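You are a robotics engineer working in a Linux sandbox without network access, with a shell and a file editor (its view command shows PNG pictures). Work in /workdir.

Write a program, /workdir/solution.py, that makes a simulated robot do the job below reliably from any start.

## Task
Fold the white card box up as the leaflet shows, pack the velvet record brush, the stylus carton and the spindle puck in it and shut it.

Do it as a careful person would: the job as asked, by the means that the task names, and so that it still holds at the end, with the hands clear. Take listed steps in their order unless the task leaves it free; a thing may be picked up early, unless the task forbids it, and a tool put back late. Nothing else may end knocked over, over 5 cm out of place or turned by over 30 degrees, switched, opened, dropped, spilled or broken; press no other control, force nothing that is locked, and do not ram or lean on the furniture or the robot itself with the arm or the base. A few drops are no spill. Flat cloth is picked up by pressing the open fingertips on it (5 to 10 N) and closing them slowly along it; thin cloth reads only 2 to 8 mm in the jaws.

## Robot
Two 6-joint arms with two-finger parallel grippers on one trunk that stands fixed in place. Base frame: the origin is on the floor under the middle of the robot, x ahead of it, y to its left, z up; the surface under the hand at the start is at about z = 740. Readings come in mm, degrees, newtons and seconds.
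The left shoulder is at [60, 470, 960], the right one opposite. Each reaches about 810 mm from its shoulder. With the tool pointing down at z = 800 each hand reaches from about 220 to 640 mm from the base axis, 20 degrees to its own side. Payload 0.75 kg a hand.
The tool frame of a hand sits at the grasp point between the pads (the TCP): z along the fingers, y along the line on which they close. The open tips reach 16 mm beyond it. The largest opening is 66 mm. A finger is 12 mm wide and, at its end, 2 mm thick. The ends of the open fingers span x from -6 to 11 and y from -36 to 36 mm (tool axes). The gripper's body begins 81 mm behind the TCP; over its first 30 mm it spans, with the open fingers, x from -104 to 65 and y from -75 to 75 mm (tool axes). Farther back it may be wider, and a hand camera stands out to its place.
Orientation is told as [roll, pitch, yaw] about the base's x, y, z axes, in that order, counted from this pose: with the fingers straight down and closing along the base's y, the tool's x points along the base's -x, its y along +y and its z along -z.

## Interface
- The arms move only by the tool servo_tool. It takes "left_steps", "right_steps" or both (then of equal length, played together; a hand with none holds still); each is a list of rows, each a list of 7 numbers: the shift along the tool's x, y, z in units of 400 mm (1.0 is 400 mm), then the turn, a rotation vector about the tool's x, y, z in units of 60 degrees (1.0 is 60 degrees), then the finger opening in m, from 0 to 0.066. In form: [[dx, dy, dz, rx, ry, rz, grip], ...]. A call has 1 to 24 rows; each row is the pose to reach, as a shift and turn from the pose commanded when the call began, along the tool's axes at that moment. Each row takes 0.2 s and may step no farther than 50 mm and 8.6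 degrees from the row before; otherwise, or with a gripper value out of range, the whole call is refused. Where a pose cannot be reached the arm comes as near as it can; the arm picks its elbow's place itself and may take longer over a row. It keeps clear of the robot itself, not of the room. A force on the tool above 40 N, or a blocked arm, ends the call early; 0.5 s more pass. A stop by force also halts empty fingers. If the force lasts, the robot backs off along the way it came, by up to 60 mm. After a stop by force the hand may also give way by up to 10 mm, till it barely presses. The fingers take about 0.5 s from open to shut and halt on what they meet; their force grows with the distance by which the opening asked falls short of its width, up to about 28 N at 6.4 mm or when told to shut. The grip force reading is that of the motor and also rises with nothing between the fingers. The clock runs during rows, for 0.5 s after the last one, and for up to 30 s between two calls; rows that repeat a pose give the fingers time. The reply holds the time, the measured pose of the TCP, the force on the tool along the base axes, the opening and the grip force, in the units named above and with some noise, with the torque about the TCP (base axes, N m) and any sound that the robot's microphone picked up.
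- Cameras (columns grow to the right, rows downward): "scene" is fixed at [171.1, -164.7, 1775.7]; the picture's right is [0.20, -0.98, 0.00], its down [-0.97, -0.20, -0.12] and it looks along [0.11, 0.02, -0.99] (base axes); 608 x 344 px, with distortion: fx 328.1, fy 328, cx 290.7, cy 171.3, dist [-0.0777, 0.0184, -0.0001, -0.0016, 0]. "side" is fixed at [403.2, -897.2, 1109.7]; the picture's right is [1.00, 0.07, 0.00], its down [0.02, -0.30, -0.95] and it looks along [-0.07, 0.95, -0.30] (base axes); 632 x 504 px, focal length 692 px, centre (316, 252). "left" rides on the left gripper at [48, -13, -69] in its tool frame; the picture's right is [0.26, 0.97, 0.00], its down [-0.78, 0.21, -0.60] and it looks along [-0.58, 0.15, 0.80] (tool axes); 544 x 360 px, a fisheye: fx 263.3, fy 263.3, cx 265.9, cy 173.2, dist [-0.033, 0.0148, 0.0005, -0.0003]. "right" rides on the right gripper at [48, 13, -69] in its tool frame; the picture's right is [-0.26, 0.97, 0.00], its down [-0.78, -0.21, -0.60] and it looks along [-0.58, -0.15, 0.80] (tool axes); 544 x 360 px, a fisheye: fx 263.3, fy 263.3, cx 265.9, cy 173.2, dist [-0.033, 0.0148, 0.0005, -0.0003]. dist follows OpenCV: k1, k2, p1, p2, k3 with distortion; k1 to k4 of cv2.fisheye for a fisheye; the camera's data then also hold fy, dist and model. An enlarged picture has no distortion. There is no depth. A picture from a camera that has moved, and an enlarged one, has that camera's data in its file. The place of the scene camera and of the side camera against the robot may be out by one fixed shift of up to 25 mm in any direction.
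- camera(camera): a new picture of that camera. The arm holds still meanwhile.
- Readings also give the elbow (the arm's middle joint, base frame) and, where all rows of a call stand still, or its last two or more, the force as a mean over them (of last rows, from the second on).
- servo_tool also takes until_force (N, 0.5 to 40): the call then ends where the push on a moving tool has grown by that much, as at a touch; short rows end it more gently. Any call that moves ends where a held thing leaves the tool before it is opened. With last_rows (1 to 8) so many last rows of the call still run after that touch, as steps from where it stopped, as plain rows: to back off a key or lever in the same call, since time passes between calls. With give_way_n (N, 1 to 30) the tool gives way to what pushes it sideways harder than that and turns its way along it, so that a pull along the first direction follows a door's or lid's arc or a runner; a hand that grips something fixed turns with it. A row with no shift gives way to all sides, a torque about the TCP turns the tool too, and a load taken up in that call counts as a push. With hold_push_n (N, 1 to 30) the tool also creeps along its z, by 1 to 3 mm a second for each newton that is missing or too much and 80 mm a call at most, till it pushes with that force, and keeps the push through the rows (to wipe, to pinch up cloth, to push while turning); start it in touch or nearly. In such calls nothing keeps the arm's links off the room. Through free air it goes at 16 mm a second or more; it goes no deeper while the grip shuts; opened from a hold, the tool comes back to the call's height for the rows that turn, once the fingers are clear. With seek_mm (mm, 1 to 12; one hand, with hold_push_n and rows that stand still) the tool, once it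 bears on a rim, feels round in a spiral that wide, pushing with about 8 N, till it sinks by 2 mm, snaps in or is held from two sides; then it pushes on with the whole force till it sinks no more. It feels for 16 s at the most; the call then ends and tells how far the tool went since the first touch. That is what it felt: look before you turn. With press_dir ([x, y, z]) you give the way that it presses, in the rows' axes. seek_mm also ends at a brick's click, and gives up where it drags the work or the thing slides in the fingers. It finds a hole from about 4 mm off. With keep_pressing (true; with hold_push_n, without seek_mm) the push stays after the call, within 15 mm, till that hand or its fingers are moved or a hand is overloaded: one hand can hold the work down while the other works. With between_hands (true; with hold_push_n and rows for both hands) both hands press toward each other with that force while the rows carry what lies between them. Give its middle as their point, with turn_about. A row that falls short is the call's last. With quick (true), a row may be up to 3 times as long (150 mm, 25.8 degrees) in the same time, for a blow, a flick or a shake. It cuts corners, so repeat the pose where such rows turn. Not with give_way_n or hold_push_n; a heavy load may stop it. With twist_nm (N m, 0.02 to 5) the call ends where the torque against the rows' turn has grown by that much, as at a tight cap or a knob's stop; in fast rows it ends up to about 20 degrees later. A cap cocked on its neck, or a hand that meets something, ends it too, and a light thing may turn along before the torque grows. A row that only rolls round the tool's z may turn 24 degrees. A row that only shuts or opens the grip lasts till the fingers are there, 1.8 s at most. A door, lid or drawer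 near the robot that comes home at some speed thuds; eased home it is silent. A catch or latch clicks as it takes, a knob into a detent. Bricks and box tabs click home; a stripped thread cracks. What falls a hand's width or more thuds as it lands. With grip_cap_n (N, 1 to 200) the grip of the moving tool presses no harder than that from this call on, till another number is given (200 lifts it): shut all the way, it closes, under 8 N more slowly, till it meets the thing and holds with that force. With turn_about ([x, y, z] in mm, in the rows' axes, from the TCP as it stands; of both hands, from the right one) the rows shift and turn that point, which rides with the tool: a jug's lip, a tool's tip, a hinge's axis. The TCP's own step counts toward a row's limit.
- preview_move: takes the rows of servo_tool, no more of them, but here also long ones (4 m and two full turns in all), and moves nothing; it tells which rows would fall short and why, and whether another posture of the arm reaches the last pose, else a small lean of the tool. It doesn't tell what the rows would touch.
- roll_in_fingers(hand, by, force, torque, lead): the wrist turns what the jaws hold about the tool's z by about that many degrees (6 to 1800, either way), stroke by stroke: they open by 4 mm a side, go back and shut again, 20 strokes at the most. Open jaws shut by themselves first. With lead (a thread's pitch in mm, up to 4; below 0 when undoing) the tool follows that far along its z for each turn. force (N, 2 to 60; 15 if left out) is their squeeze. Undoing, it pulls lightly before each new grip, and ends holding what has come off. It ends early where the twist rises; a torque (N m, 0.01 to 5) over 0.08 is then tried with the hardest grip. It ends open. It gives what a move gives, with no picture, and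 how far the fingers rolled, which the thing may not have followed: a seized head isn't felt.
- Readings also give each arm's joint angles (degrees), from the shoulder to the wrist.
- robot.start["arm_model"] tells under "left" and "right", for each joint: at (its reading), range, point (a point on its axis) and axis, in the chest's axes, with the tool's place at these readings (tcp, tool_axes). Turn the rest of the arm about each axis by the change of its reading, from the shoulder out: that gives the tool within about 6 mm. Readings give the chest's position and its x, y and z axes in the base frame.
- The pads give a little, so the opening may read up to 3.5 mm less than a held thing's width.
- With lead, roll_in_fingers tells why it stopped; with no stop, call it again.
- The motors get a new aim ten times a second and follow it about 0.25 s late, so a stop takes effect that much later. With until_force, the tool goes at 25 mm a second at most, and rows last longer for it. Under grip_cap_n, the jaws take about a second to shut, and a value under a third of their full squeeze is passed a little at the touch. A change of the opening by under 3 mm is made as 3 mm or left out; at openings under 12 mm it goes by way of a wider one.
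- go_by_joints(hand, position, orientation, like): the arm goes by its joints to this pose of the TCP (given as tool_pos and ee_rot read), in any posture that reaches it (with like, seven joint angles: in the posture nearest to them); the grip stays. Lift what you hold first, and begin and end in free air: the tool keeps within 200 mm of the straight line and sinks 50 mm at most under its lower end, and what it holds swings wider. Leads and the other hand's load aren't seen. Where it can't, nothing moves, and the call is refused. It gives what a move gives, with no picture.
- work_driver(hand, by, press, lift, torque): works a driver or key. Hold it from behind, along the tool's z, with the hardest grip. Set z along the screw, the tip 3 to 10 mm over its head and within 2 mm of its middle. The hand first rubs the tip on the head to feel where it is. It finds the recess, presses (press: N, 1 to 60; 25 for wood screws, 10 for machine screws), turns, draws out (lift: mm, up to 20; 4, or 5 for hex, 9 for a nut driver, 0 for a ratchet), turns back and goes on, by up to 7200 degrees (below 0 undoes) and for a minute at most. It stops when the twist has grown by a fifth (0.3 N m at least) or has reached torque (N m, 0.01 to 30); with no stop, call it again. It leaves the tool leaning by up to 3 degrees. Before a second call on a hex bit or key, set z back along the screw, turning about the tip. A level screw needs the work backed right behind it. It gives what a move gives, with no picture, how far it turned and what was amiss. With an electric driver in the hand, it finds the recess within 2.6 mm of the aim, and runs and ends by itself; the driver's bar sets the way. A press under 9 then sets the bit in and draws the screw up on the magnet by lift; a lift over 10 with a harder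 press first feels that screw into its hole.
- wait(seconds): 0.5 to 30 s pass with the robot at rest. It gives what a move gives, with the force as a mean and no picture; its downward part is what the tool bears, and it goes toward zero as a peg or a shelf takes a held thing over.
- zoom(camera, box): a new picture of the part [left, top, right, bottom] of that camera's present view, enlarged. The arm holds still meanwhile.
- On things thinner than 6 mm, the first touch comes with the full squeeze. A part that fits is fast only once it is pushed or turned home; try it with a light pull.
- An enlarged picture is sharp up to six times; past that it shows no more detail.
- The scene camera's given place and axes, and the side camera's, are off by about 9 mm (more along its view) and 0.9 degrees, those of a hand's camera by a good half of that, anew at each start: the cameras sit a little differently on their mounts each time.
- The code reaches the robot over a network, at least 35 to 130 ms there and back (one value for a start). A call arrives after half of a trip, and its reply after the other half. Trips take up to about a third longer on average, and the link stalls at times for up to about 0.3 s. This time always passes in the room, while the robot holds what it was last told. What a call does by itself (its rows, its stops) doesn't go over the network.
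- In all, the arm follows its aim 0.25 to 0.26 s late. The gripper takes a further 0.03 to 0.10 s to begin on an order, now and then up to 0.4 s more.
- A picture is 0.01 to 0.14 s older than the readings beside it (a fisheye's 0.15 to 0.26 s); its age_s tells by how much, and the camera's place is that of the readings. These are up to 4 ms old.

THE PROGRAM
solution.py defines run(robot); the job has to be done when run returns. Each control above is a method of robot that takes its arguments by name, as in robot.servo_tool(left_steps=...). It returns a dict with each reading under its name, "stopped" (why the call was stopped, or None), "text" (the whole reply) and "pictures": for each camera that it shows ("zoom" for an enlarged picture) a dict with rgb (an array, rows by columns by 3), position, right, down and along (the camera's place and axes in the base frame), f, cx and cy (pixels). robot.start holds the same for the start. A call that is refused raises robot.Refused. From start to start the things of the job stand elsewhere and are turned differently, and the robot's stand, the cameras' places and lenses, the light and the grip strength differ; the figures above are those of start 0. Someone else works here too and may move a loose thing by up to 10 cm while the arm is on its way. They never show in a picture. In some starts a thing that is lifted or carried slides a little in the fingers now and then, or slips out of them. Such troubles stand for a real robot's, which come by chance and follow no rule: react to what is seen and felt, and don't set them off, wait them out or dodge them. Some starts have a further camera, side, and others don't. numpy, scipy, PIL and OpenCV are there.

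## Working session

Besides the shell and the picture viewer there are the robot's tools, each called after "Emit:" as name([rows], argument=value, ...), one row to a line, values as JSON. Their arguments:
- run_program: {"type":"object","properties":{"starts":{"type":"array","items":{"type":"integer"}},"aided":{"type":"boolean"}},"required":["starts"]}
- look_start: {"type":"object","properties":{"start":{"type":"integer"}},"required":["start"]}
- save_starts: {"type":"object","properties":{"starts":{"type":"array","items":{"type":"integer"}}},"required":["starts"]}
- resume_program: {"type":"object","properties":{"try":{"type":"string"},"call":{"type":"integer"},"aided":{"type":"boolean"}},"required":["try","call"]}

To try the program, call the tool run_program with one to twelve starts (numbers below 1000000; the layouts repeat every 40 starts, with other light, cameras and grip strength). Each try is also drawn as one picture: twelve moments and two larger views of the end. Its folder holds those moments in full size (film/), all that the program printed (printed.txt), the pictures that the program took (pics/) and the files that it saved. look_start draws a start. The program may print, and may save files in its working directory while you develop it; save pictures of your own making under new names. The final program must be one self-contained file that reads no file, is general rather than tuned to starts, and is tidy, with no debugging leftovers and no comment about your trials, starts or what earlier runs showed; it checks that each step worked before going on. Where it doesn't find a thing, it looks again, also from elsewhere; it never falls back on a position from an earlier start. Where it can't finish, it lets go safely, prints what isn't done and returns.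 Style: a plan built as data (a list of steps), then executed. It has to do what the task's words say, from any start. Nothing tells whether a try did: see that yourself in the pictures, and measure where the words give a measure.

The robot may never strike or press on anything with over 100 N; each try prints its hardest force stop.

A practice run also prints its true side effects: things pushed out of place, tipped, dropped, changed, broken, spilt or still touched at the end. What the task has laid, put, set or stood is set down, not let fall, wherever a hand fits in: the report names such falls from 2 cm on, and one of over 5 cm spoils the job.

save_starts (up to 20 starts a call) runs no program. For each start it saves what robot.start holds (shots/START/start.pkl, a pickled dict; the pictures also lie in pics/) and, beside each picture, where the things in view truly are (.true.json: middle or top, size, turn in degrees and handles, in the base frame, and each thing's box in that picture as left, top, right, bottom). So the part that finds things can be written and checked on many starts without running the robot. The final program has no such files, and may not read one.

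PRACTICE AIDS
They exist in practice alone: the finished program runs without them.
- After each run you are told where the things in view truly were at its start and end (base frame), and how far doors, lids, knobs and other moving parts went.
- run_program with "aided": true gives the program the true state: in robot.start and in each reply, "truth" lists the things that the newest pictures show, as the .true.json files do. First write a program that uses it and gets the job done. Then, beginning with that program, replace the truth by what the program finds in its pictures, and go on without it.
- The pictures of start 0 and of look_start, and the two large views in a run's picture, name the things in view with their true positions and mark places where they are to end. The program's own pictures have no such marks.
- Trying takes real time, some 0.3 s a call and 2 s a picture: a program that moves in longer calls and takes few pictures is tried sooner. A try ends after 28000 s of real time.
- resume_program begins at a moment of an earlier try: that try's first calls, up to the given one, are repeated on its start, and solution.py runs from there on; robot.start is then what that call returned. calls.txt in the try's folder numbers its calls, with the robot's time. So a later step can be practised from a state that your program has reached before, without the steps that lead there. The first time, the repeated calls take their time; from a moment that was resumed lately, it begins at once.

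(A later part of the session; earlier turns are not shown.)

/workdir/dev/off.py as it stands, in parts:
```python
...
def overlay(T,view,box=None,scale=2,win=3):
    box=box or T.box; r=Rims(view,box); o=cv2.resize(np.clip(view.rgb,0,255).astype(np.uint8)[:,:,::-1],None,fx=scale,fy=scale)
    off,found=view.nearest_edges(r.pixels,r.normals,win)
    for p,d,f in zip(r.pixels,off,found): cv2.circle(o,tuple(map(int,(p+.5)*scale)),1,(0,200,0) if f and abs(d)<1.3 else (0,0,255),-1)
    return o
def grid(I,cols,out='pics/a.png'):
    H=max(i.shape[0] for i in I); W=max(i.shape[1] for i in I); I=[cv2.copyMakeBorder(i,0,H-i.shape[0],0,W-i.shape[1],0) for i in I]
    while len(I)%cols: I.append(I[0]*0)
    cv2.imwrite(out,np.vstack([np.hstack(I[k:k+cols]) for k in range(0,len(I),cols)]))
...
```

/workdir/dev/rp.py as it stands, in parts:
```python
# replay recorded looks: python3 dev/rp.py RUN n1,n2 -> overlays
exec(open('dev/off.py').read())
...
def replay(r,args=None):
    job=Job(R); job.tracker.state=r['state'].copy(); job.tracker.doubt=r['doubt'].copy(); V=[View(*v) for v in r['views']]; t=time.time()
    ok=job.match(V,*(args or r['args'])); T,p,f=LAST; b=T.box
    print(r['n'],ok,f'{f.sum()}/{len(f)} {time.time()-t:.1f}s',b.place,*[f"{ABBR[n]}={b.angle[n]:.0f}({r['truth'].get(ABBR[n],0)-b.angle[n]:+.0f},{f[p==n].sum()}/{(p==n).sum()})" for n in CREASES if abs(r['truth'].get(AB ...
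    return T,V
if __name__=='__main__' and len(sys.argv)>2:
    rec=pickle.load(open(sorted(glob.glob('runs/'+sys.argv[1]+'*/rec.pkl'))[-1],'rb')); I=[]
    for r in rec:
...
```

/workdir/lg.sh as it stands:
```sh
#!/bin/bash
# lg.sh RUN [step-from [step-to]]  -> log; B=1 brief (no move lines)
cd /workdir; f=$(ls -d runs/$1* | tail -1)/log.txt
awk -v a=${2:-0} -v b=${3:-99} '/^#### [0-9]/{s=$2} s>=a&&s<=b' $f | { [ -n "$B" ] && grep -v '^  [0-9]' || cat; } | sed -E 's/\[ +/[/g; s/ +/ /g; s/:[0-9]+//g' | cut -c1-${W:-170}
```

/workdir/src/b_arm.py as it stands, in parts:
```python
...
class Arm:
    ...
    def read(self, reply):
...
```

Emit:
run_program(starts=[3,8,11,13,16,17], aided=true)

```text
start 3: the program ran to its end; ended at 1510 s after 658 calls; force stops 0; side effects: none; picture: runs/083_start3/film.png
truly, at the start (base frame, mm): white card box middle [373.0, 128.0, 741.0], turned -5.0 degrees; velvet record brush middle [611.0, -111.0, 750.0], turned 70.0 degrees; white card box inside top [373.0, 130.0, 743.0], turned -5.0 degrees; stylus carton middle [514.0, -223.0, 749.0], turned 130.0 degrees; spindle puck middle [343.0, -191.0, 748.0], turned -122.0 degrees; white card box left side middle [260.0, 138.0, 741.0], turned to -0.0 degrees (shut 90.0, open 0.0); white card box front wall middle [363.0, 20.0, 741.0], turned to -0.0 degrees (shut 90.0, open 0.0); white card box left front ear middle [251.0, 31.0, 741.0], turned to -0.0 degrees (shut 90.0, open 0.0); white card box wall top middle [361.0, -9.0, 741.0], turned to -0.0 degrees (shut 90.0, open 0.0); white card box inner wall middle [358.0, -39.0, 741.0], turned to -0.0 degrees (shut 90.0, open 0.0); white card box back wall middle [382.0, 236.0, 741.0], turned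 to -0.0 degrees (shut 90.0, open 0.0); white card box right side middle [486.0, 118.0, 741.0], turned to -0.0 degrees (shut 90.0, open 0.0); white card box left back ear middle [269.0, 245.0, 741.0], turned to 0.0 degrees (shut 90.0, open 0.0); white card box right front ear middle [476.0, 11.0, 741.0], turned to -0.0 degrees (shut 90.0, open 0.0); white card box right back ear middle [495.0, 226.0, 741.0], turned to 0.0 degrees (shut 90.0, open 0.0); white card box lid middle [391.0, 339.0, 741.0], turned to 0.0 degrees (shut 90.0, open 0.0)
truly, at the end (base frame, mm): white card box middle [409.0, 4.0, 741.0], turned 1.0 degrees; velvet record brush middle [385.0, 19.0, 753.0], turned -179.0 degrees; white card box inside top [409.0, 6.0, 743.0], turned 1.0 degrees; stylus carton middle [374.0, -33.0, 752.0], turned 91.0 degrees; spindle puck middle [436.0, -32.0, 751.0], turned 147.0 degrees; white card box wall top middle [410.0, -74.0, 795.0], turned to 87.3 degrees (shut 90.0, open 0.0); white card box left front ear middle [353.0, -75.0, 768.0], turned to 89.6 degrees (shut 90.0, open 0.0); white card box left back ear middle [350.0, 82.0, 768.0], turned to 89.5 degrees (shut 90.0, open 0.0); white card box front wall middle [410.0, -78.0, 768.0], turned to 89.5 degrees (shut 90.0, open 0.0); white card box back wall middle [407.0, 87.0, 768.0], turned to 87.6 degrees (shut 90.0, open 0.0); white card box inner wall middle [410.0, -71.0, 769.0], turned to 92.1 degrees (shut 90.0, open 0.0); white card box lid flap middle [410.0, -66.0, 773.0], turned to 87.2 degrees (shut 90.0, open 0.0); patching spool middle [396.0, -790.0, 767.0], turned -90.0 degrees; white card box right front ear middle [467.0, -73.0, 768.0], turned to 89.6 degrees (shut 90.0, open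 0.0); white card box right back ear middle [464.0, 84.0, 768.0], turned to 89.5 degrees (shut 90.0, open 0.0)
truly, parts that move: white card box left side turns from 90 (shut) to 0 (open) degrees: -0 at the start, -0 to 149.4 on the way, 89.8 at the end; white card box front wall turns from 90 (shut) to 0 (open) degrees: -0 at the start, -0.1 to 90.5 on the way, 89.5 at the end; white card box left front ear turns from 90 (shut) to 0 (open) degrees: -0 at the start, -39.2 to 159.5 on the way, 89.6 at the end; white card box wall top turns from 90 (shut) to 0 (open) degrees: -0 at the start, -0.1 to 97.7 on the way, 87.3 at the end; white card box inner wall turns from 90 (shut) to 0 (open) degrees: -0 at the start, -0 to 110 on the way, 92.1 at the end; white card box back wall turns from 90 (shut) to 0 (open) degrees: -0 at the start, -1.3 to 90.5 on the way, 87.6 at the end; white card box right side turns from 90 (shut) to 0 (open) degrees: -0 at the start, -0 to 156.4 on the way, 90.1 at the end; white card box left back ear turns from 90 (shut) to 0 (open) degrees: 0 at the start, -39.2 to 166.4 on the way, 89.5 at the end

start 8: the program ran to its end; ended at 1667 s after 750 calls; force stops 0; side effects: none; picture: runs/083_start8/film.png
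truly, at the start (base frame, mm): white card box middle [343.0, 69.0, 741.0], turned 3.0 degrees; velvet record brush middle [423.0, -366.0, 750.0], turned -64.0 degrees; white card box inside top [342.0, 71.0, 743.0], turned 3.0 degrees; stylus carton middle [437.0, -241.0, 749.0], turned 93.0 degrees; spindle puck middle [465.0, -150.0, 748.0], turned 19.0 degrees; white card box back wall middle [336.0, 177.0, 741.0], turned to -0.0 degrees (shut 90.0, open 0.0); white card box left side middle [230.0, 62.0, 741.0], turned to -0.0 degrees (shut 90.0, open 0.0); white card box right side middle [456.0, 76.0, 741.0], turned to -0.0 degrees (shut 90.0, open 0.0); white card box front wall middle [349.0, -39.0, 741.0], turned to -0.0 degrees (shut 90.0, open 0.0); white card box left back ear middle [223.0, 170.0, 741.0], turned to 0.0 degrees (shut 90.0, open 0.0); white card box right back ear middle [449.0, 183.0, 741.0], turned to 0.0 degrees (shut 90.0, open 0.0); white card box wall top middle [351.0, -69.0, 741.0], turned to -0.0 degrees (shut 90.0, open 0.0); white card box left front ear middle [236.0, -45.0, 741.0], turned to -0.0 degrees (shut 90.0, open 0.0); white card box right front ear middle [462.0, -32.0, 741.0], turned to -0.0 degrees (shut 90.0, open 0.0); white card box inner wall middle [352.0, -98.0, 741.0], turned to -0.0 degrees (shut 90.0, open 0.0); white card box lid middle [330.0, 280.0, 741.0], turned to 0.0 degrees (shut 90.0, open 0.0)
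truly, at the end (base frame, mm): white card box middle [397.0, -3.0, 741.0], turned -2.0 degrees; velvet record brush middle [411.0, -371.0, 750.0], turned -68.0 degrees; white card box inside top [397.0, -1.0, 743.0], turned -2.0 degrees; stylus carton middle [536.0, -253.0, 749.0], turned 89.0 degrees; spindle puck middle [309.0, -269.0, 748.0], turned 19.0 degrees; white card box lid flap middle [403.0, 132.0, 944.0], turned to 55.2 degrees (shut 90.0, open 0.0); white card box lid middle [403.0, 132.0, 853.0], turned to 35.1 degrees (shut 90.0, open 0.0); white card box left lid wing middle [319.0, 116.0, 860.0], turned to 87.7 degrees (shut 90.0, open 0.0); white card box right lid wing middle [484.0, 109.0, 860.0], turned to 90.4 degrees (shut 90.0, open 0.0); white card box wall top middle [394.0, -82.0, 795.0], turned to 85.3 degrees (shut 90.0, open 0.0); white card box front wall middle [394.0, -85.0, 768.0], turned to 89.5 degrees (shut 90.0, open 0.0); white card box right front ear middle [451.0, -84.0, 768.0], turned to 89.6 degrees (shut 90.0, open 0.0); white card box inner wall middle [394.0, -78.0, 769.0], turned to 93.9 degrees (shut 90.0, open 0.0); white card box left front ear middle [337.0, -79.0, 769.0], turned to 89.6 degrees (shut 90.0, open 0.0); box leaflet middle [631.0, 179.0, 873.0], turned -87.0 degrees; white card box back wall middle [401.0, 98.0, 760.0], turned to 43.5 degrees (shut 90.0, open 0.0)
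truly, parts that move: white card box back wall turns from 90 (shut) to 0 (open) degrees: -0 at the start, -0.2 to 90.5 on the way, 43.5 at the end; white card box left side turns from 90 (shut) to 0 (open) degrees: -0 at the start, -0 to 147.7 on the way, 89 at the end; white card box right side turns from 90 (shut) to 0 (open) degrees: -0 at the start, -0 to 158.1 on the way, 90 at the end; white card box front wall turns from 90 (shut) to 0 (open) degrees: -0 at the start, -0.1 to 90.5 on the way, 89.5 at the end; white card box left back ear turns from 90 (shut) to 0 (open) degrees: 0 at the start, -31.8 to 168.3 on the way, 92.9 at the end; white card box right back ear turns from 90 (shut) to 0 (open) degrees: 0 at the start, -71.1 to 168.2 on the way, 93.1 at the end; white card box wall top turns from 90 (shut) to 0 (open) degrees: -0 at the start, -0 to 98 on the way, 85.3 at the end; white card box left front ear turns from 90 (shut) to 0 (open) degrees: -0 at the start, -31.9 to 160.5 on the way, 89.6 at the end

start 11: the program ran to its end; ended at 1559 s after 680 calls; force stops 0; side effects: none; picture: runs/083_start11/film.png
truly, at the start (base frame, mm): white card box middle [419.0, 193.0, 741.0], turned 18.0 degrees; velvet record brush middle [451.0, -108.0, 750.0], turned -24.0 degrees; white card box inside top [419.0, 194.0, 743.0], turned 18.0 degrees; stylus carton middle [443.0, -251.0, 749.0], turned -100.0 degrees; spindle puck middle [327.0, -74.0, 748.0], turned -29.0 degrees; white card box left side middle [311.0, 158.0, 741.0], turned to 0.0 degrees (shut 90.0, open 0.0); white card box left front ear middle [344.0, 56.0, 741.0], turned to -0.0 degrees (shut 90.0, open 0.0); white card box left back ear middle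 [279.0, 261.0, 741.0], turned to 0.0 degrees (shut 90.0, open 0.0); white card box front wall middle [452.0, 90.0, 741.0], turned to -0.0 degrees (shut 90.0, open 0.0); white card box back wall middle [386.0, 296.0, 741.0], turned to -0.0 degrees (shut 90.0, open 0.0); white card box wall top middle [461.0, 61.0, 741.0], turned to -0.0 degrees (shut 90.0, open 0.0); white card box inner wall middle [470.0, 33.0, 741.0], turned to -0.0 degrees (shut 90.0, open 0.0); white card box right side middle [527.0, 227.0, 741.0], turned to -0.0 degrees (shut 90.0, open 0.0); white card box left lid wing middle [256.0, 366.0, 741.0], turned to 0.0 degrees (shut 90.0, open 0.0); white card box right front ear middle [559.0, 124.0, 741.0], turned to -0.0 degrees (shut 90.0, open 0.0); white card box right back ear middle [494.0, 329.0, 741.0], turned to 0.0 degrees (shut 90.0, open 0.0)
truly, at the end (base frame, mm): white card box middle [401.0, -6.0, 741.0], turned -3.0 degrees; velvet record brush middle [384.0, 12.0, 753.0], turned -3.0 degrees; white card box inside top [401.0, -4.0, 743.0], turned -3.0 degrees; stylus carton middle [368.0, -41.0, 752.0], turned -93.0 degrees; spindle puck middle [428.0, -45.0, 751.0], turned 59.0 degrees; patching spool middle [446.0, -740.0, 767.0], turned -90.0 degrees; white card box wall top middle [397.0, -84.0, 795.0], turned to 84.7 degrees (shut 90.0, open 0.0); white card box left back ear middle [348.0, 76.0, 768.0], turned to 89.5 degrees (shut 90.0, open 0.0); white card box back wall middle [406.0, 77.0, 768.0], turned to 87.6 degrees (shut 90.0, open 0.0); white card box left front ear middle [340.0, -81.0, 768.0], turned to 89.6 degrees (shut 90.0, open 0.0); white card box front wall middle [397.0, -87.0, 768.0], turned to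 89.5 degrees (shut 90.0, open 0.0); white card box inner wall middle [397.0, -80.0, 769.0], turned to 94.5 degrees (shut 90.0, open 0.0); white card box lid flap middle [397.0, -76.0, 770.0], turned to 86.7 degrees (shut 90.0, open 0.0); white card box right front ear middle [454.0, -87.0, 768.0], turned to 89.6 degrees (shut 90.0, open 0.0); white card box right back ear middle [462.0, 70.0, 768.0], turned to 89.5 degrees (shut 90.0, open 0.0)
truly, parts that move: white card box left side turns from 90 (shut) to 0 (open) degrees: 0 at the start, 0 to 151.5 on the way, 90.1 at the end; white card box left front ear turns from 90 (shut) to 0 (open) degrees: -0 at the start, -47.2 to 158.4 on the way, 89.6 at the end; white card box left back ear turns from 90 (shut) to 0 (open) degrees: 0 at the start, -47.1 to 167.8 on the way, 89.5 at the end; white card box front wall turns from 90 (shut) to 0 (open) degrees: -0 at the start, -0.1 to 90.5 on the way, 89.5 at the end; white card box back wall turns from 90 (shut) to 0 (open) degrees: -0 at the start, -0.3 to 90.5 on the way, 87.6 at the end; white card box wall top turns from 90 (shut) to 0 (open) degrees: -0 at the start, -0.1 to 97.9 on the way, 84.7 at the end; white card box inner wall turns from 90 (shut) to 0 (open) degrees: -0 at the start, -0 to 110.3 on the way, 94.5 at the end; white card box right side turns from 90 (shut) to 0 (open) degrees: -0 at the start, -0 to 153.1 on the way, 90.2 at the end

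start 13: the program ran to its end; ended at 1423 s after 533 calls; force stops 0; side effects: none; picture: runs/083_start13/film.png
truly, at the start (base frame, mm): white card box middle [264.0, 130.0, 741.0], turned -29.0 degrees; velvet record brush middle [351.0, -274.0, 750.0], turned 14.0 degrees; white card box inside top [265.0, 131.0, 743.0], turned -29.0 degrees; stylus carton middle [291.0, -150.0, 749.0], turned 78.0 degrees; spindle puck middle [468.0, -55.0, 748.0], turned -162.0 degrees; white card box front wall middle [211.0, 35.0, 741.0], turned to -0.0 degrees (shut 90.0, open 0.0); white card box right side middle [363.0, 74.0, 741.0], turned to -0.0 degrees (shut 90.0, open 0.0); white card box right front ear middle [310.0, -19.0, 741.0], turned to -0.0 degrees (shut 90.0, open 0.0); white card box wall top middle [197.0, 9.0, 741.0], turned to -0.0 degrees (shut 90.0, open 0.0); white card box inner wall middle [183.0, -17.0, 741.0], turned to -0.0 degrees (shut 90.0, open 0.0); white card box back wall middle [317.0, 224.0, 741.0], turned to -0.0 degrees (shut 90.0, open 0.0); white card box left side middle [166.0, 185.0, 741.0], turned to -0.0 degrees (shut 90.0, open 0.0); white card box right back ear middle [415.0, 168.0, 741.0], turned to 0.0 degrees (shut 90.0, open 0.0); white card box left back ear middle [218.0, 279.0, 741.0], turned to 0.0 degrees (shut 90.0, open 0.0); white card box lid middle [367.0, 314.0, 741.0], turned to 0.0 degrees (shut 90.0, open 0.0); white card box right lid wing middle [459.0, 267.0, 741.0], turned to 0.0 degrees (shut 90.0, open 0.0)
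truly, at the end (base frame, mm): white card box middle [398.0, 36.0, 742.0], turned 0.0 degrees; velvet record brush middle [301.0, -282.0, 750.0], turned 91.0 degrees; white card box inside top [398.0, 37.0, 743.0], turned 0.0 degrees; stylus carton middle [393.0, -346.0, 749.0], turned 91.0 degrees; spindle puck middle [556.0, -191.0, 748.0], turned -162.0 degrees; white card box inner wall middle [399.0, -53.0, 797.0], turned to 71.2 degrees (shut 90.0, open 0.0); white card box right back ear middle [455.0, 113.0, 768.0], turned to 92.7 degrees (shut 90.0, open 0.0); white card box left back ear middle [339.0, 112.0, 769.0], turned to 92.6 degrees (shut 90.0, open 0.0); white card box back wall middle [397.0, 144.0, 742.0], turned to 0.0 degrees (shut 90.0, open 0.0); white card box wall top middle [399.0, -79.0, 787.0], turned to 42.5 degrees (shut 90.0, open 0.0); white card box front wall middle [399.0, -63.0, 762.0], turned to 51.8 degrees (shut 90.0, open 0.0); white card box right side middle [485.0, 36.0, 768.0], turned to 89.2 degrees (shut 90.0, open 0.0); white card box right front ear middle [456.0, -42.0, 768.0], turned to 89.5 degrees (shut 90.0, open 0.0); white card box left side middle [311.0, 35.0, 768.0], turned to 88.1 degrees (shut 90.0, open 0.0); white card box left front ear middle [340.0, -44.0, 769.0], turned to 89.1 degrees (shut 90.0, open 0.0); white card box lid middle [396.0, 247.0, 742.0], turned to -0.0 degrees (shut 90.0, open 0.0)
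truly, parts that move: white card box front wall turns from 90 (shut) to 0 (open) degrees: -0 at the start, -0.1 to 90.6 on the way, 51.8 at the end; white card box right side turns from 90 (shut) to 0 (open) degrees: -0 at the start, -0 to 149.9 on the way, 89.2 at the end; white card box right front ear turns from 90 (shut) to 0 (open) degrees: -0 at the start, -34.3 to 162.6 on the way, 89.5 at the end; white card box wall top turns from 90 (shut) to 0 (open) degrees: -0 at the start, -0.1 to 77.6 on the way, 42.5 at the end; white card box inner wall turns from 90 (shut) to 0 (open) degrees: -0 at the start, -0 to 119.4 on the way, 71.2 at the end; white card box back wall turns from 90 (shut) to 0 (open) degrees: -0 at the start, -0.1 to 0.7 on the way, 0 at the end; white card box left side turns from 90 (shut) to 0 (open) degrees: -0 at the start, -0 to 147.1 on the way, 88.1 at the end; white card box right back ear turns from 90 (shut) to 0 (open) degrees: 0 at the start, -34.7 to 168.8 on the way, 92.7 at the end

start 16: the program ran to its end; ended at 1712 s after 604 calls; force stops 1, the hardest at 42 N; side effects: none; picture: runs/083_start16/film.png
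truly, at the start (base frame, mm): white card box middle [343.0, 198.0, 741.0], turned 35.0 degrees; velvet record brush middle [474.0, -53.0, 750.0], turned -70.0 degrees; white card box inside top [342.0, 200.0, 743.0], turned 35.0 degrees; stylus carton middle [531.0, -200.0, 749.0], turned 46.0 degrees; spindle puck middle [236.0, -46.0, 748.0], turned 121.0 degrees; white card box left front ear middle [311.0, 46.0, 741.0], turned to -0.0 degrees (shut 90.0, open 0.0); white card box inner wall middle [438.0, 61.0, 741.0], turned to -0.0 degrees (shut 90.0, open 0.0); white card box wall top middle [421.0, 85.0, 741.0], turned to -0.0 degrees (shut 90.0, open 0.0); white card box left side middle [250.0, 134.0, 741.0], turned to -0.0 degrees (shut 90.0, open 0.0); white card box front wall middle [404.0, 109.0, 741.0], turned to -0.0 degrees (shut 90.0, open 0.0); white card box back wall middle [281.0, 287.0, 741.0], turned to -0.0 degrees (shut 90.0, open 0.0); white card box left back ear middle [189.0, 223.0, 741.0], turned to 0.0 degrees (shut 90.0, open 0.0); white card box right side middle [436.0, 263.0, 741.0], turned to -0.0 degrees (shut 90.0, open 0.0); white card box right front ear middle [497.0, 174.0, 741.0], turned to -0.0 degrees (shut 90.0, open 0.0); white card box right back ear middle [375.0, 351.0, 741.0], turned to 0.0 degrees (shut 90.0, open 0.0); white card box lid middle [223.0, 372.0, 741.0], turned to -0.0 degrees (shut 90.0, open 0.0)
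truly, at the end (base frame, mm): white card box middle [417.0, 8.0, 742.0], turned 1.0 degrees; velvet record brush middle [538.0, -300.0, 750.0], turned 0.0 degrees; white card box inside top [417.0, 10.0, 743.0], turned 1.0 degrees; stylus carton middle [560.0, -212.0, 749.0], turned 90.0 degrees; spindle puck middle [274.0, -254.0, 748.0], turned 121.0 degrees; white card box wall top middle [419.0, -70.0, 795.0], turned to 79.8 degrees (shut 90.0, open 0.0); white card box front wall middle [419.0, -73.0, 768.0], turned to 89.6 degrees (shut 90.0, open 0.0); white card box inner wall middle [419.0, -66.0, 770.0], turned to 99.3 degrees (shut 90.0, open 0.0); white card box left front ear middle [362.0, -71.0, 767.0], turned to 89.6 degrees (shut 90.0, open 0.0); white card box lid flap middle [409.0, 308.0, 760.0], turned to 56.0 degrees (shut 90.0, open 0.0); white card box right front ear middle [476.0, -68.0, 768.0], turned to 89.6 degrees (shut 90.0, open 0.0); white card box right lid wing middle [492.0, 225.0, 762.0], turned to 92.5 degrees (shut 90.0, open 0.0); white card box left lid wing middle [329.0, 221.0, 762.0], turned to 88.9 degrees (shut 90.0, open 0.0); white card box lid middle [411.0, 220.0, 741.0], turned to 0.0 degrees (shut 90.0, open 0.0); white card box left side middle [331.0, 6.0, 768.0], turned to 91.0 degrees (shut 90.0, open 0.0); white card box right side middle [503.0, 11.0, 768.0], turned to 90.1 degrees (shut 90.0, open 0.0)
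truly, parts that move: white card box left front ear turns from 90 (shut) to 0 (open) degrees: -0 at the start, -76.7 to 159.9 on the way, 89.6 at the end; white card box inner wall turns from 90 (shut) to 0 (open) degrees: -0 at the start, -0 to 109.3 on the way, 99.3 at the end; white card box wall top turns from 90 (shut) to 0 (open) degrees: -0 at the start, -0.1 to 98 on the way, 79.8 at the end; white card box left side turns from 90 (shut) to 0 (open) degrees: -0 at the start, -0 to 160.4 on the way, 91 at the end; white card box front wall turns from 90 (shut) to 0 (open) degrees: -0 at the start, -0.1 to 90.5 on the way, 89.6 at the end; white card box back wall turns from 90 (shut) to 0 (open) degrees: -0 at the start, -0.1 to 0.2 on the way, -0 at the end; white card box left back ear turns from 90 (shut) to 0 (open) degrees: 0 at the start, -76.6 to 169.1 on the way, 94 at the end; white card box right side turns from 90 (shut) to 0 (open) degrees: -0 at the start, -0 to 157.1 on the way, 90.1 at the end

start 17: the program ran to its end; ended at 1477 s after 648 calls; force stops 0; side effects: none; picture: runs/083_start17/film.png
truly, at the start (base frame, mm): white card box middle [339.0, 106.0, 741.0], turned -7.0 degrees; velvet record brush middle [490.0, -305.0, 750.0], turned 158.0 degrees; white card box inside top [339.0, 108.0, 743.0], turned -7.0 degrees; stylus carton middle [272.0, -148.0, 749.0], turned -107.0 degrees; spindle puck middle [228.0, -286.0, 748.0], turned 19.0 degrees; white card box front wall middle [327.0, -2.0, 741.0], turned to -0.0 degrees (shut 90.0, open 0.0); white card box wall top middle [323.0, -31.0, 741.0], turned to -0.0 degrees (shut 90.0, open 0.0); white card box left front ear middle [214.0,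 12.0, 741.0], turned to -0.0 degrees (shut 90.0, open 0.0); white card box inner wall middle [320.0, -61.0, 741.0], turned to -0.0 degrees (shut 90.0, open 0.0); white card box left side middle [226.0, 119.0, 741.0], turned to -0.0 degrees (shut 90.0, open 0.0); white card box right front ear middle [439.0, -14.0, 741.0], turned to -0.0 degrees (shut 90.0, open 0.0); white card box right side middle [451.0, 93.0, 741.0], turned to -0.0 degrees (shut 90.0, open 0.0); white card box back wall middle [351.0, 213.0, 741.0], turned to -0.0 degrees (shut 90.0, open 0.0); white card box left back ear middle [239.0, 226.0, 741.0], turned to 0.0 degrees (shut 90.0, open 0.0); white card box right back ear middle [463.0, 200.0, 741.0], turned to 0.0 degrees (shut 90.0, open 0.0); white card box lid middle [363.0, 316.0, 741.0], turned to 0.0 degrees (shut 90.0, open 0.0)
truly, at the end (base frame, mm): white card box middle [434.0, -26.0, 741.0], turned 3.0 degrees; velvet record brush middle [418.0, -12.0, 753.0], turned -176.0 degrees; white card box inside top [434.0, -24.0, 743.0], turned 3.0 degrees; stylus carton middle [408.0, -63.0, 752.0], turned 93.0 degrees; spindle puck middle [468.0, -60.0, 751.0], turned -70.0 degrees; box leaflet middle [648.0, 257.0, 873.0], turned -73.0 degrees; white card box wall top middle [439.0, -104.0, 795.0], turned to 87.5 degrees (shut 90.0, open 0.0); white card box left front ear middle [382.0, -107.0, 768.0], turned to 89.6 degrees (shut 90.0, open 0.0); white card box front wall middle [439.0, -107.0, 768.0], turned to 89.5 degrees (shut 90.0, open 0.0); white card box lid flap middle [438.0, -96.0, 776.0], turned to 88.5 degrees (shut 90.0, open 0.0); white card box inner wall middle [439.0, -100.0, 769.0], turned to 91.7 degrees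 (shut 90.0, open 0.0); patching spool middle [296.0, -790.0, 767.0], turned -90.0 degrees; notions tin middle [426.0, -770.0, 757.0], turned -90.0 degrees; white card box right front ear middle [496.0, -101.0, 768.0], turned to 89.6 degrees (shut 90.0, open 0.0); white card box left back ear middle [373.0, 50.0, 768.0], turned to 89.5 degrees (shut 90.0, open 0.0)
truly, parts that move: white card box front wall turns from 90 (shut) to 0 (open) degrees: -0 at the start, -0.1 to 90.5 on the way, 89.5 at the end; white card box wall top turns from 90 (shut) to 0 (open) degrees: -0 at the start, -0.1 to 97.4 on the way, 87.5 at the end; white card box left front ear turns from 90 (shut) to 0 (open) degrees: -0 at the start, -38.9 to 156.4 on the way, 89.6 at the end; white card box inner wall turns from 90 (shut) to 0 (open) degrees: -0 at the start, -0 to 110.9 on the way, 91.7 at the end; white card box left side turns from 90 (shut) to 0 (open) degrees: -0 at the start, -0 to 149.4 on the way, 90 at the end; white card box right front ear turns from 90 (shut) to 0 (open) degrees: -0 at the start, -37.3 to 159.9 on the way, 89.6 at the end; white card box right side turns from 90 (shut) to 0 (open) degrees: -0 at the start, -0 to 149 on the way, 90 at the end; white card box back wall turns from 90 (shut) to 0 (open) degrees: -0 at the start, -0.1 to 90.5 on the way, 87.5 at the end
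```

```bash
cd /workdir; B=1 W=190 ./lg.sh 083_start8 16 16 | head -50; echo; B=1 W=190 ./lg.sh 083_start16 15 15 | head -30
```

```text
#### 16 pack the velvet record brush call 611 t=1358.8
* 613 look<do l+r ok 199/279 at [400.2 -2.3 -1.9] d[3.2 0.7 0.1] WT=80(+5~0.2) IW=100(-6~0.2)
> grip velvet record brush 0 0 0 [429.9 -365.3 -63.4] -> [388.8 14. -1.9] 0.0s
+ 616 sight<pick_up r brush (array([427.6, -365. , -63.9]), np.float64(0.0), array([4.6, 1. , 0.1]))
* 622 move_item<do l FAIL 70/135 at [400.2 -2.3 -1.9] d[3.2 0.7 0.1] WT=80(+5~0.2) IW=100(-6~0.2)
+ 630 sight<set_down r brush (array([426.1, -365. , -64.9]), np.float64(0.0), array([5.1, 1. , 0.1]))
While trying to pack the velvet record brush: the box has been moved
* 635 look<look_again l+r ok 207/283 at [400.4 -2.2 -1.9] d[3.4 0.8 0.1] WT=80(+5~0.2) IW=100(-6~0.2)
* 637 look<do l+r ok 212/286 at [400.4 -2.2 -1.9] d[3.4 0.8 0.1] WT=80(+5~0.2) IW=100(-6~0.2)
> grip velvet record brush 0 0 0 [426.1 -365. -64.9] -> [388.9 14.1 -1.9] 0.0s
+ 640 sight<pick_up r brush (array([425.9, -365.1, -64.3]), np.float64(0.0), array([4.9, 0.9, 0.7]))
* 646 move_item<do l FAIL 77/141 at [400.4 -2.2 -1.9] d[3.4 0.8 0.1] WT=80(+5~0.2) IW=100(-6~0.2)
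+ 654 sight<set_down r brush (array([423.5, -366.2, -64.9]), np.float64(0.0), array([4.5, 0.8, 0.1]))
While trying to pack the velvet record brush: the box has been moved
* 659 look<look_again l+r ok 212/285 at [400.5 -2.4 -1.8] d[3.5 0.6 0.2] WT=80(+5~0.2) IW=100(-6~0.2)
* 661 look<do l+r ok 214/286 at [400.5 -2.5 -1.8] d[3.5 0.5 0.2] WT=80(+5~0.2) IW=100(-6~0.2)
> grip velvet record brush 0 0 0 [423.5 -366.2 -64.9] -> [389. 13.9 -1.8] 0.0s
+ 664 sight<pick_up r brush (array([423.7, -365.9, -65. ]), np.float64(0.0), array([4.7, 1.1, 0. ]))
* 670 move_item<do l FAIL 75/141 at [400.5 -2.5 -1.8] d[3.5 0.5 0.2] WT=80(+5~0.2) IW=100(-6~0.2)
+ 678 sight<set_down r brush (array([421.9, -367. , -65.7]), np.float64(0.0), array([4.9, 1. , 0.3]))
While trying to pack the velvet record brush: the box has been moved
* 683 look<look_again l+r ok 213/286 at [400.5 -2.5 -1.8] d[3.5 0.5 0.2] WT=80(+5~0.2) IW=100(-6~0.2)
* 685 look<do l+r ok 211/287 at [400.4 -2.6 -1.9] d[3.4 0.4 0.1] WT=80(+5~0.2) IW=100(-6~0.2)
> grip velvet record brush 0 0 0 [421.9 -367. -65.7] -> [389. 13.8 -1.9] 0.0s
+ 688 sight<pick_up r brush (array([421.8, -367. , -65.8]), np.float64(0.0), array([4.8, 1. , 0.2]))
* 694 move_item<do l FAIL 76/141 at [400.4 -2.6 -1.9] d[3.4 0.4 0.1] WT=80(+5~0.2) IW=100(-6~0.2)
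+ 702 sight<set_down r brush (array([419.8, -367.5, -66.4]), np.float64(0.0), array([4.8, 1.5, 0.6]))
While trying to pack the velvet record brush: the box has been moved
* 707 look<look_again l+r ok 214/287 at [400.4 -2.6 -1.9] d[3.4 0.4 0.1] WT=80(+5~0.2) IW=100(-6~0.2)
* 709 look<do l+r ok 216/288 at [400.4 -2.4 -1.9] d[3.4 0.6 0.1] WT=80(+5~0.2) IW=100(-6~0.2)
> grip velvet record brush 0 0 0 [419.8 -367.5 -66.4] -> [388.9 14. -1.9] 0.0s
+ 712 sight<pick_up r brush (array([419.9, -368.3, -66.5]), np.float64(0.0), array([4.9, 0.7, 0.5]))
* 718 move_item<do l FAIL 76/142 at [400.4 -2.4 -1.9] d[3.4 0.6 0.1] WT=80(+5~0.2) IW=100(-6~0.2)
+ 726 sight<set_down r brush (array([418.4, -368.9, -67.2]), np.float64(0.0), array([5.4, 1.1, 0.8]))
While trying to pack the velvet record brush: the box has been moved
* 731 look<look_again l+r ok 210/286 at [400.4 -2.2 -1.8] d[3.4 0.8 0.2] WT=80(+5~0.2) IW=100(-6~0.2)
* 733 look<do l+r ok 213/288 at [400.3 -2.1 -1.9] d[3.3 0.9 0.1] WT=80(+5~0.2) IW=100(-6~0.2)
> grip velvet record brush 0 0 0 [418.4 -368.9 -67.2] -> [388.8 14.3 -1.9] 0.0s
+ 736 sight<pick_up r brush (array([418.2, -369. , -67.1]), np.float64(0.0), array([5.2, 1. , 0.9]))
* 742 move_item<do l FAIL 79/141 at [400.3 -2.1 -1.9] d[3.3 0.9 0.1] WT=80(+5~0.2) IW=100(-6~0.2)
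+ 750 sight<set_down r brush (array([415.6, -369.7, -67.6]), np.float64(0.0), array([4.6, 1.3, 0.4]))
While trying to pack the velvet record brush: the box has been moved
#### FAILED 16

#### 15 fold the back wall and the lid up call 549 t=1231.7
> slide [414.9 6.3 1.3] -> [396. 2. 3.]
* 554 look<slide l+r FAIL 204/315 at [414.9 6.3 1.3] d[-2.1 -1.7 0.3] LBE=92(+2~3.3)
While trying to fold the back wall and the lid up: the box is not seen where it should be
* 561 look<look_again l+r FAIL 397/474 at [414.9 6.3 1.3] d[-2.1 -1.7 0.3] LBE=92(+2~3.3) BW=-0(+0~0.1) LID=0(-0~0.1)
* 564 look_again s ok 345/406 at [416.4 5.8 1.5] d[-0.6 -2.2 0.5] BW=0(-0~2.2) LID=0(-0~2.8)
* 568 look<look_again l+r FAIL 390/472 at [416.4 5.8 1.5] d[-0.6 -2.2 0.5] BW=0(-0~2.2) LID=0(-0~2.8)
While trying to fold the back wall and the lid up: the box is not seen where it should be
* 570 look<look_again l+r FAIL 398/471 at [416.4 5.8 1.5] d[-0.6 -2.2 0.5] BW=0(-0~2.2) LID=0(-0~2.8)
* 573 look_again s ok 345/406 at [416.2 5.7 1.5] d[-0.8 -2.3 0.5] BW=0(-0~2.1) LID=0(-0~2.8)
* 577 look<look_again l+r FAIL 395/472 at [416.2 5.7 1.5] d[-0.8 -2.3 0.5] BW=0(-0~2.1) LID=0(-0~2.8)
While trying to fold the back wall and the lid up: the box is not seen where it should be
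* 579 look<look_again l+r FAIL 392/473 at [416.2 5.7 1.5] d[-0.8 -2.3 0.5] BW=0(-0~2.1) LID=0(-0~2.8)
* 582 look_again s ok 344/406 at [416.1 5.7 1.5] d[-0.9 -2.3 0.5] BW=0(-0~2.1) LID=0(-0~2.8)
* 586 look<look_again l+r FAIL 396/476 at [416.1 5.7 1.5] d[-0.9 -2.3 0.5] BW=0(-0~2.1) LID=0(-0~2.8)
While trying to fold the back wall and the lid up: the box is not seen where it should be
* 588 look<look_again l+r FAIL 391/474 at [416.1 5.7 1.5] d[-0.9 -2.3 0.5] BW=0(-0~2.1) LID=0(-0~2.8)
* 591 look_again s ok 345/407 at [416.1 5.7 1.5] d[-0.9 -2.3 0.5] RBE=91(+2~1.2) BW=0(-0~2.1) LID=1(-1~2.8)
* 595 look<look_again l+r FAIL 393/473 at [416.1 5.7 1.5] d[-0.9 -2.3 0.5] RBE=91(+2~1.2) BW=0(-0~2.1) LID=1(-1~2.8)
While trying to fold the back wall and the lid up: the box is not seen where it should be
* 597 look<look_again l+r FAIL 404/471 at [416.1 5.7 1.5] d[-0.9 -2.3 0.5] RBE=91(+2~1.2) BW=0(-0~2.1) LID=1(-1~2.8)
* 600 look_again s ok 348/407 at [416.1 5.8 1.6] d[-0.9 -2.2 0.6] RBE=91(+2~1.2) BW=-2(+2~2.0) LID=5(-5~2.8)
* 604 look<look_again l+r FAIL 396/473 at [416.1 5.8 1.6] d[-0.9 -2.2 0.6] RBE=91(+2~1.2) BW=-2(+2~2.0) LID=5(-5~2.8)
While trying to fold the back wall and the lid up: the box is not seen where it should be
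#### FAILED 15
```

```bash
cd /workdir && W=170 ./lg.sh 083_start13 11 11 | head -42; cat src/g_items.py
```

```text
#### 11 roll the front wall over the ears call 371 t=862.7
 372 travel<watch r [-5. -269.8 149.7] e [-0.6 0.2 -0.3] F [9 6 -2] o65.7/0.0 
 374 travel<hover l [1.6 40.1 120.3] e [1.6 0.1 0.3] F [-6 7 2] o66.0/0.0 
* 376 look<approach l+r ok 364/403 at [408. 13.6 0.9] d[-0. -1.4 -0.1]
 377 travel<press l [0.4 40.4 8.1] e [0.4 0.4 -0.9] F [-7 6 4] o0.0/24.8 
 378 press<hold_down l [1. 40.2 3.4] e [1. 0.2 0.4] F [6 -4 25] o0.0/25.6 
* 379 look<do r ok 196/237 at [408. 13.1 0.9] d[-1. -1.9 -0.1]
 380 travel<lift r [-0.5 -203.9 6.8] e [-0.5 1.2 0.8] F [-5 -1 5] o0.0/25.9 
 382 lift<do r [1.9 -138.3 5.9] e [1.9 -2.8 -0.4] F [-5 -8 5] o0.0/26.0 FW=19.4 WT=12.2 IW=31.3
 383 lift<do r [2.3 -84.1 44.4] e [2.3 -3.4 -2.2] F [-9 -11 4] o0.0/25.9 FW=90.5 WT=3.1 IW=15.7
 384 lift<do r [1. -166.8 34. ] e [1. 1. -0.1] F [7 5 -7] o0.0/26.5 FW=45.6
 386 travel<hover r [-74.6 -90.1 170.4] e [0.4 -0.1 0.4] F [1 0 -6] o65.5/0.1 
* 387 look<lift r ok 171/202 at [408.2 13.6 1.1] d[-0.8 -1.4 -0.9] FW=45(+1~1.1) WT=0(+3~2.2) IW=20(-4~2.5)
 389 travel<roll_over r [-0.9 -160.2 29.6] e [-0.9 0.3 -1.6] F [-7 -2 5] o0.0/23.3 
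 390 roll_over<do r [2.6 -84.8 44.8] e [2.6 -4.1 -1.8] F [-9 -11 3] o0.0/23.1 FW=90.5
 391 roll_over<do r [1.9 -79.3 73.7] e [1.9 1.7 3. ] F [10 10 -1] o49.8/0.0 RFE=92.1 WT=6.5 IW=19.9 LFE=92.1
!! stopped stopped in row 21 (right hand): the held thing left the tool; the commanded pose is now the measured one
 393 roll_over<do r [2.3 -51.6 27.4] e [2.3 -0.4 3.1] F [3 3 6] o32.4/1.3 RS=88.2 WT=77.6 IW=64.1 LS=88.2
!! stopped stopped in row 6 (right hand): the held thing left the tool; the commanded pose is now the measured one
 395 squeeze_home<do r [4. -62.6 20.2] e [4. -0.6 6.2] F [-9 -14 6] o21.7/3.3 RFE=90.1 WT=75.6 IW=87.0 LFE=90.8
 396 squeeze_home<do r [5. -83.2 21.8] e [5. 0.1 6.8] F [0 -3 -2] o8.8/33.1 WT=69.0 IW=111.0
 397 squeeze_home<do r [4.7 -82.4 20.9] e [4.7 0.9 5.9] F [13 13 -2] o8.8/32.9 WT=61.3 IW=118.3
 398 squeeze_home<do r [4.3 -83.8 21.1] e [4.3 -0.5 6.1] F [-9 -14 4] o8.8/33.1 WT=71.0 IW=109.1
 399 squeeze_home<do r [4. -82.8 20.5] e [4. 0.5 5.5] F [12 12 -3] o9.0/33.0 WT=61.4 IW=118.2
 400 squeeze_home<do r [3.8 -84.5 20.5] e [3.8 -1.2 5.5] F [-10 -15 4] o9.4/33.3 WT=69.7 IW=110.3
 401 squeeze_home<do r [3.6 -82.9 19.7] e [3.6 0.4 4.7] F [12 12 -2] o8.8/33.3 WT=60.8 IW=118.8
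 402 squeeze_home<do r [3.8 -85.1 20.1] e [3.8 -1.8 5.1] F [-10 -17 6] o10.1/33.5 WT=68.5 IW=111.5
 403 squeeze_home<do r [-1.3 -88.1 17.7] e [-1.3 1.9 2.7] F [11 13 -4] o30.6/0.4 FW=88.1 WT=60.7 IW=96.0 LFE=89.4
 404 squeeze_home<do r [0.7 -91.7 95.9] e [0.7 -1.7 0.9] F [-1 -1 -5] o30.3/0.0 FW=51.9 WT=42.5 IW=68.7
 405 let_go<do l [0.8 39.6 27.4] e [-0.1 -0.6 -0.9] F [8 -7 -7] o0.0/25.2 
While trying to roll the front wall over the ears: the tabs have not clicked home
 406 withdraw<recover l [2.7 54.9 100.3] e [2. -0.6 0.3] F [1 -1 -6] o0.0/25.2 
 407 withdraw<recover r [1.5 -76.7 101.8] e [0.1 0.1 1.8] F [-2 -1 -6] o42.2/0.1 
 409 travel<watch l [5.6 310.7 245.9] e [-0.5 0.7 0.9] F [8 -4 0] o65.8/0.2 
 412 travel<watch r [-4.7 -269.5 150. ] e [0.7 0.5 0. ] F [10 7 -1] o66.0/0.2 
* 414 look<look_again l+r FAIL 485/612 at [408.2 13.6 1.1] d[-0.8 -1.4 -0.9] RS=85(+4~0.8) LS=85(+3~0.5) FW=45(+7~1.1) WT=0(+42~2.2) IW=20(+49~2.5)
 415 travel<go_home l [-70.1 417.4 250. ] e [-0.2 -0.4 -0. ] F [10 -2 3] o65.8/0.0 
 416 travel<go_home r [-87.3 -441.9 250.9] e [-0.3 0.1 0.9] F [8 3 1] o66.0/0.0 
* 417 look_again s ok 363/438 at [409. 13.4 1.3] d[0. -1.6 -0.7] FW=50(+2~1.3) WT=50(-8~3.8) IW=89(-21~4.0)
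 418 travel<watch l [5.4 310.6 245.3] e [-1.6 0.7 0.3] F [-9 4 -3] o65.8/0.1 
 419 travel<watch r [-4.5 -269.8 150.5] e [1.6 0.1 0.5] F [-5 -4 2] o66.0/0.0 
* 421 look<look_again l+r ok 506/586 at [408. 13.8 1.2] d[-1. -1.2 -0.8] FW=58(-7~0.7) WT=64(-21~2.7) IW=41(+28~2.7)


# ---------------------------------------------------------------- carrying the things

def take_stock(job):
    """Chart the table and find what things the scene camera shows."""
    job.go_home()
    view = job.shoot("scene")
    if job.match([view], (), [[], FAR_OFF], (12, 7, 4, 3, 3)) and max(job.box.angle.values()) < 4:
        job.room = Room(view, job.box)
    for item in job.items:
        notice(job, item, view, (440, -170), 380)


def notice(job, item, view, middle, reach):
    """Take the place of an item from a view, if that shows it."""
    place = item.find(view, job.room, middle, reach)
    if place is None:
        return False
    item.level = CARD * (abs(job.box.frame.local(on_table(*place).origin)[:2]) < 80).all()
    if item.level:
        finer = item.find(view, job.room, place, 60, item.level)
        place = place if finer is None else finer
    if item.place is not None:
        place[2] = item.place[2] + wrap(place[2] - item.place[2], 180)
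    item.place = place
    return True


def spot(job, item):
    """Find an item anywhere: with the scene camera, or else with the right hand's from several places."""
    item.place = None
    take_stock(job)
    for x, y in [(420, -200), (330, -300), (520, -260), (330, -80), (520, -40), job.box.place[:2]]:
        views = (gaze("right", np.array([x, y, TABLE]), Rz(yaw) @ DOWN, 330) for yaw in (45, 0, 90, -45, 135))
        aim = next((aim for aim in views if job.possible("right", aim, 10)), None)
        if item.place is None and aim:
            job.travel("right", aim)
            notice(job, item, job.shoot("right"), (x, y), 200)
    if item.place is None:
        raise Trouble(f"the {item.name} is not seen")


def sight(job, item, aim):
    """Find an item with the right hand drawn back from an aim at it. Returns whether it lies where it was expected."""
    before = item.place
    job.hover("right", aim.moved(aim.axes @ [10, 0, -80]), 75)
    view = job.shoot("right")
    if not (notice(job, item, view, before, 70) or notice(job, item, view, before, 170)):
        spot(job, item)
    return apart(before, item.place) < 12


@dataclass
class Grip:
    """How the right hand holds an item: turned against its length, rolled across the fingers, pitched along them."""
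    item: Item
    turned: float
    roll: float
    pitch: float

    @property
    def width(self):
        return self.item.size[self.turned % 180 == 0] / cosd(self.roll)

    def aim(self, place, level, play=0.0, **rest):
        span = min(self.width + play, WIDE)
        point = np.array([*place[:2], TABLE + level + (3.5 if self.roll else 5) + span * abs(sind(self.roll)) / 2])
        return replace(fingertip(point, Rz(place[2] + self.turned) @ Rx(self.roll) @ Ry(self.pitch) @ DOWN, span), **rest)

    def fits(self, job, place, level, play, obstacles):
        aim = self.aim(place, level, play)
        return job.possible("right", aim) and aim.gap(obstacles[obstacles[:, 2] > aim.point[2] - 1]) > 3

    def way(self, target, level, obstacles):
        """Aims that carry the item to above a target, no higher than what stands in the way asks for."""
        item = self.item
        places = np.linspace(item.place, target, int(apart(item.place, target) / 15) + 2)
        near = np.linalg.norm(places[:, None, :2] - obstacles[:, :2], axis=2) < np.hypot(*item.size[:2]) / 2 + 22
        heights = np.where(near, obstacles[:, 2] - TABLE, max(item.level, level)).max(1) + 10
        heights = np.maximum.accumulate([max(heights[i:] - 22 * np.arange(len(heights) - i)) for i in range(len(heights))])
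        return [self.aim(place, height, grip=0) for place, height in zip(places, heights)]


def choose_grip(job, item, targets, level, upright):
    """The most upright grip that takes the item from its place to one of the targets, with that target."""
    obstacles, symmetry = job.obstacles(item), 45 if item.round else 180
    turns = range(0, 360, 45 if item.round else 180 if upright or item.size[0] > 54 else 90)
    rolls = (0,) if upright or item.round else (0, 8, -8, 15, -15)
    grips = [Grip(item, *way) for way in product(turns, rolls, range(-40, 41, 8))]
    for grip in sorted(grips, key=lambda g: 3 * abs(g.roll) + abs(g.pitch) + g.width / 2):
        if not grip.fits(job, item.place, item.level, 20, obstacles):
            continue
        for x, y, yaw in targets:
            turning = sorted(wrap(yaw - item.place[2] + np.arange(0, 360, symmetry)), key=abs)
            for target in (np.array([x, y, item.place[2] + by]) for by in turning if abs(by) < 140):
                if grip.fits(job, target, level, 10, obstacles):
                    way = grip.way(target, level, obstacles)
                    if all(job.possible("right", aim, -4) for aim in way):
                        if abs(np.diff([job.arms["right"].solve(aim) for aim in way], axis=0)).max() < 30:
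                            return grip, target
    raise NoGrip(f"no grip takes the {item.name} to where it should go")


def pick_up(job, item, targets, level, upright):
    """Close the right hand on an item that is to go to one of the targets. Returns the grip and the target."""
    arms, arm = job.arms, job.arms["right"]
    if item.place is None:
        spot(job, item)
    for _ in range(4):
        grip, target = choose_grip(job, item, targets, level, upright)
        if sight(job, item, grip.aim(item.place, item.level)):
            break
    else:
        raise Trouble(f"the {item.name} does not stay where it was seen")
    aim = grip.aim(item.place, item.level, 20)
    job.travel("right", aim.moved(22 * Z))
    arms.settle("right")
    arms.move("right", aim, step=7)
    if arm.now(aim).point[2] > aim.point[2] + 5:
        raise Trouble(f"a finger has come down on the {item.name}")
    arms.move("right", grip.aim(item.place, item.level, grip=0), rest=8, grip_cap_n=item.squeeze)
    if not -6 < arm.opening - grip.width < 4:
        raise Trouble(f"the fingers have missed the {item.name}")
    return grip, target


def set_down(job, grip, target, level):
    """Lower the held item on to its target, let it go and see where it has come to lie."""
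    item, arms = grip.item, job.arms
    arms.move("right", grip.aim(target, level + 8, grip=0), step=15, carrying=True)
    arms.move("right", grip.aim(target, level - 1, grip=0), step=4)
    free = grip.aim(target, level, 10)
    arms.move("right", free, rest=2, grip_cap_n=200)
    item.place, item.level = target, level
    arms.move("right", arms["right"].lifted(free, TABLE + 80), step=15)
    sight(job, item, grip.aim(target, level))


def move_item(job, item, targets, level=0.0):
    """Carry an item to the first of the targets that will do; those at a level above the table are in the box."""
    box = job.box
    grip, target = pick_up(job, item, targets, level, upright=level > 0)
    way = grip.way(target, level, job.obstacles(item))
    job.arms.move("right", *way, step=16, carrying=True)
    if level and not (job.match([job.shoot("left")], (), [NEAR_BY, FAR_OFF]) and apart(box.place, job.box.place) < 7):
        job.arms.move("right", *way[::-1], step=16, carrying=True)
        set_down(job, grip, item.place, item.level)
        raise Trouble("the box has been moved")
    set_down(job, grip, target, level)


def drag(job, item, goal):
    """Press on top of an item and draw it some way toward a goal, past what else lies there."""
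    obstacles, way = job.obstacles(item), np.r_[goal[:2] - item.place[:2], 0]

    def clearance(shift):
        return min(np.linalg.norm(item.outline(item.place + shift)[:, None, :2] - obstacles[:, :2], axis=2).min(), 15)

    shift = max((Rz(by) @ unit(way) * min(np.linalg.norm(way), 60) for by in (0, 25, -25, 50, -50)), key=clearance)
    for lean, heading in product(range(0, 49, 6), range(0, 360, 30)):
        aim = fingertip(item.top, Rz(heading) @ Ry(-lean) @ DOWN)
        if all(job.possible("right", end, 3) and end.gap(obstacles) > 3 for end in (aim, aim.moved(shift))):
            break
    else:
        raise Trouble(f"the {item.name} is out of reach")
    if sight(job, item, aim):
        job.press("right", replace(aim, point=item.top), item.squeeze, flat=False)
        held = job.arms["right"].aim
        job.arms.move("right", held.moved(shift, push=held.push + 0.4 * item.squeeze * unit(shift)), step=6, rest=2)
        job.let_go("right")
        item.place = item.place + shift
        sight(job, item, aim.moved(shift))
```

```bash
cd /workdir && python3 dev/rp.py 083_start8 613 && cp pics/a.png pics/b.png && cat > dev/t17.py <<'E'
# replay looks with only the near search, overlay at scale: python3 dev/t17.py RUN n1,n2
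import sys; RUN=sys.argv[1]; NS=sys.argv[2].split(','); sys.argv=sys.argv[:1]
exec(open('dev/rp.py').read()); I=[]
for r in pickle.load(open(sorted(glob.glob('runs/'+RUN+'*/rec.pkl'))[-1],'rb')):
    if str(r['n']) in NS:
        T,V=replay(r,(r['args'][0],r['args'][1][:1],*r['args'][2:])); I+=[overlay(T,v,scale=1.3) for v in V]
grid(I,2)
E
python3 dev/t17.py 083_start16 554,561; cp pics/a.png pics/c.png; python3 dev/t17.py 083_start8 613,622
```

```text
613 True 199/279 1.2s [400.26  -2.2   -1.85] WT=80(+5,0/0) IW=100(-6,0/0) LID=34(+2,20/55) LW=87(+0,17/43)
554 False 205/315 0.9s [414.19   6.03   1.24] RBE=92(+1,22/53) BW=-0(+0,0/8) RW=92(+1,30/54)
561 False 390/465 27.9s [415.06   6.39   1.13] LBE=92(+2,0/0) BW=89(-89,17/49) LID=88(-88,120/154)
613 True 199/279 1.2s [400.26  -2.2   -1.85] WT=80(+5,0/0) IW=100(-6,0/0) LID=34(+2,20/55) LW=87(+0,17/43)
622 False 70/135 0.7s [399.57  -1.66  -1.96] WT=80(+5,0/0) IW=100(-6,0/0) LID=34(+1,21/53) LW=87(+1,1/24)
```

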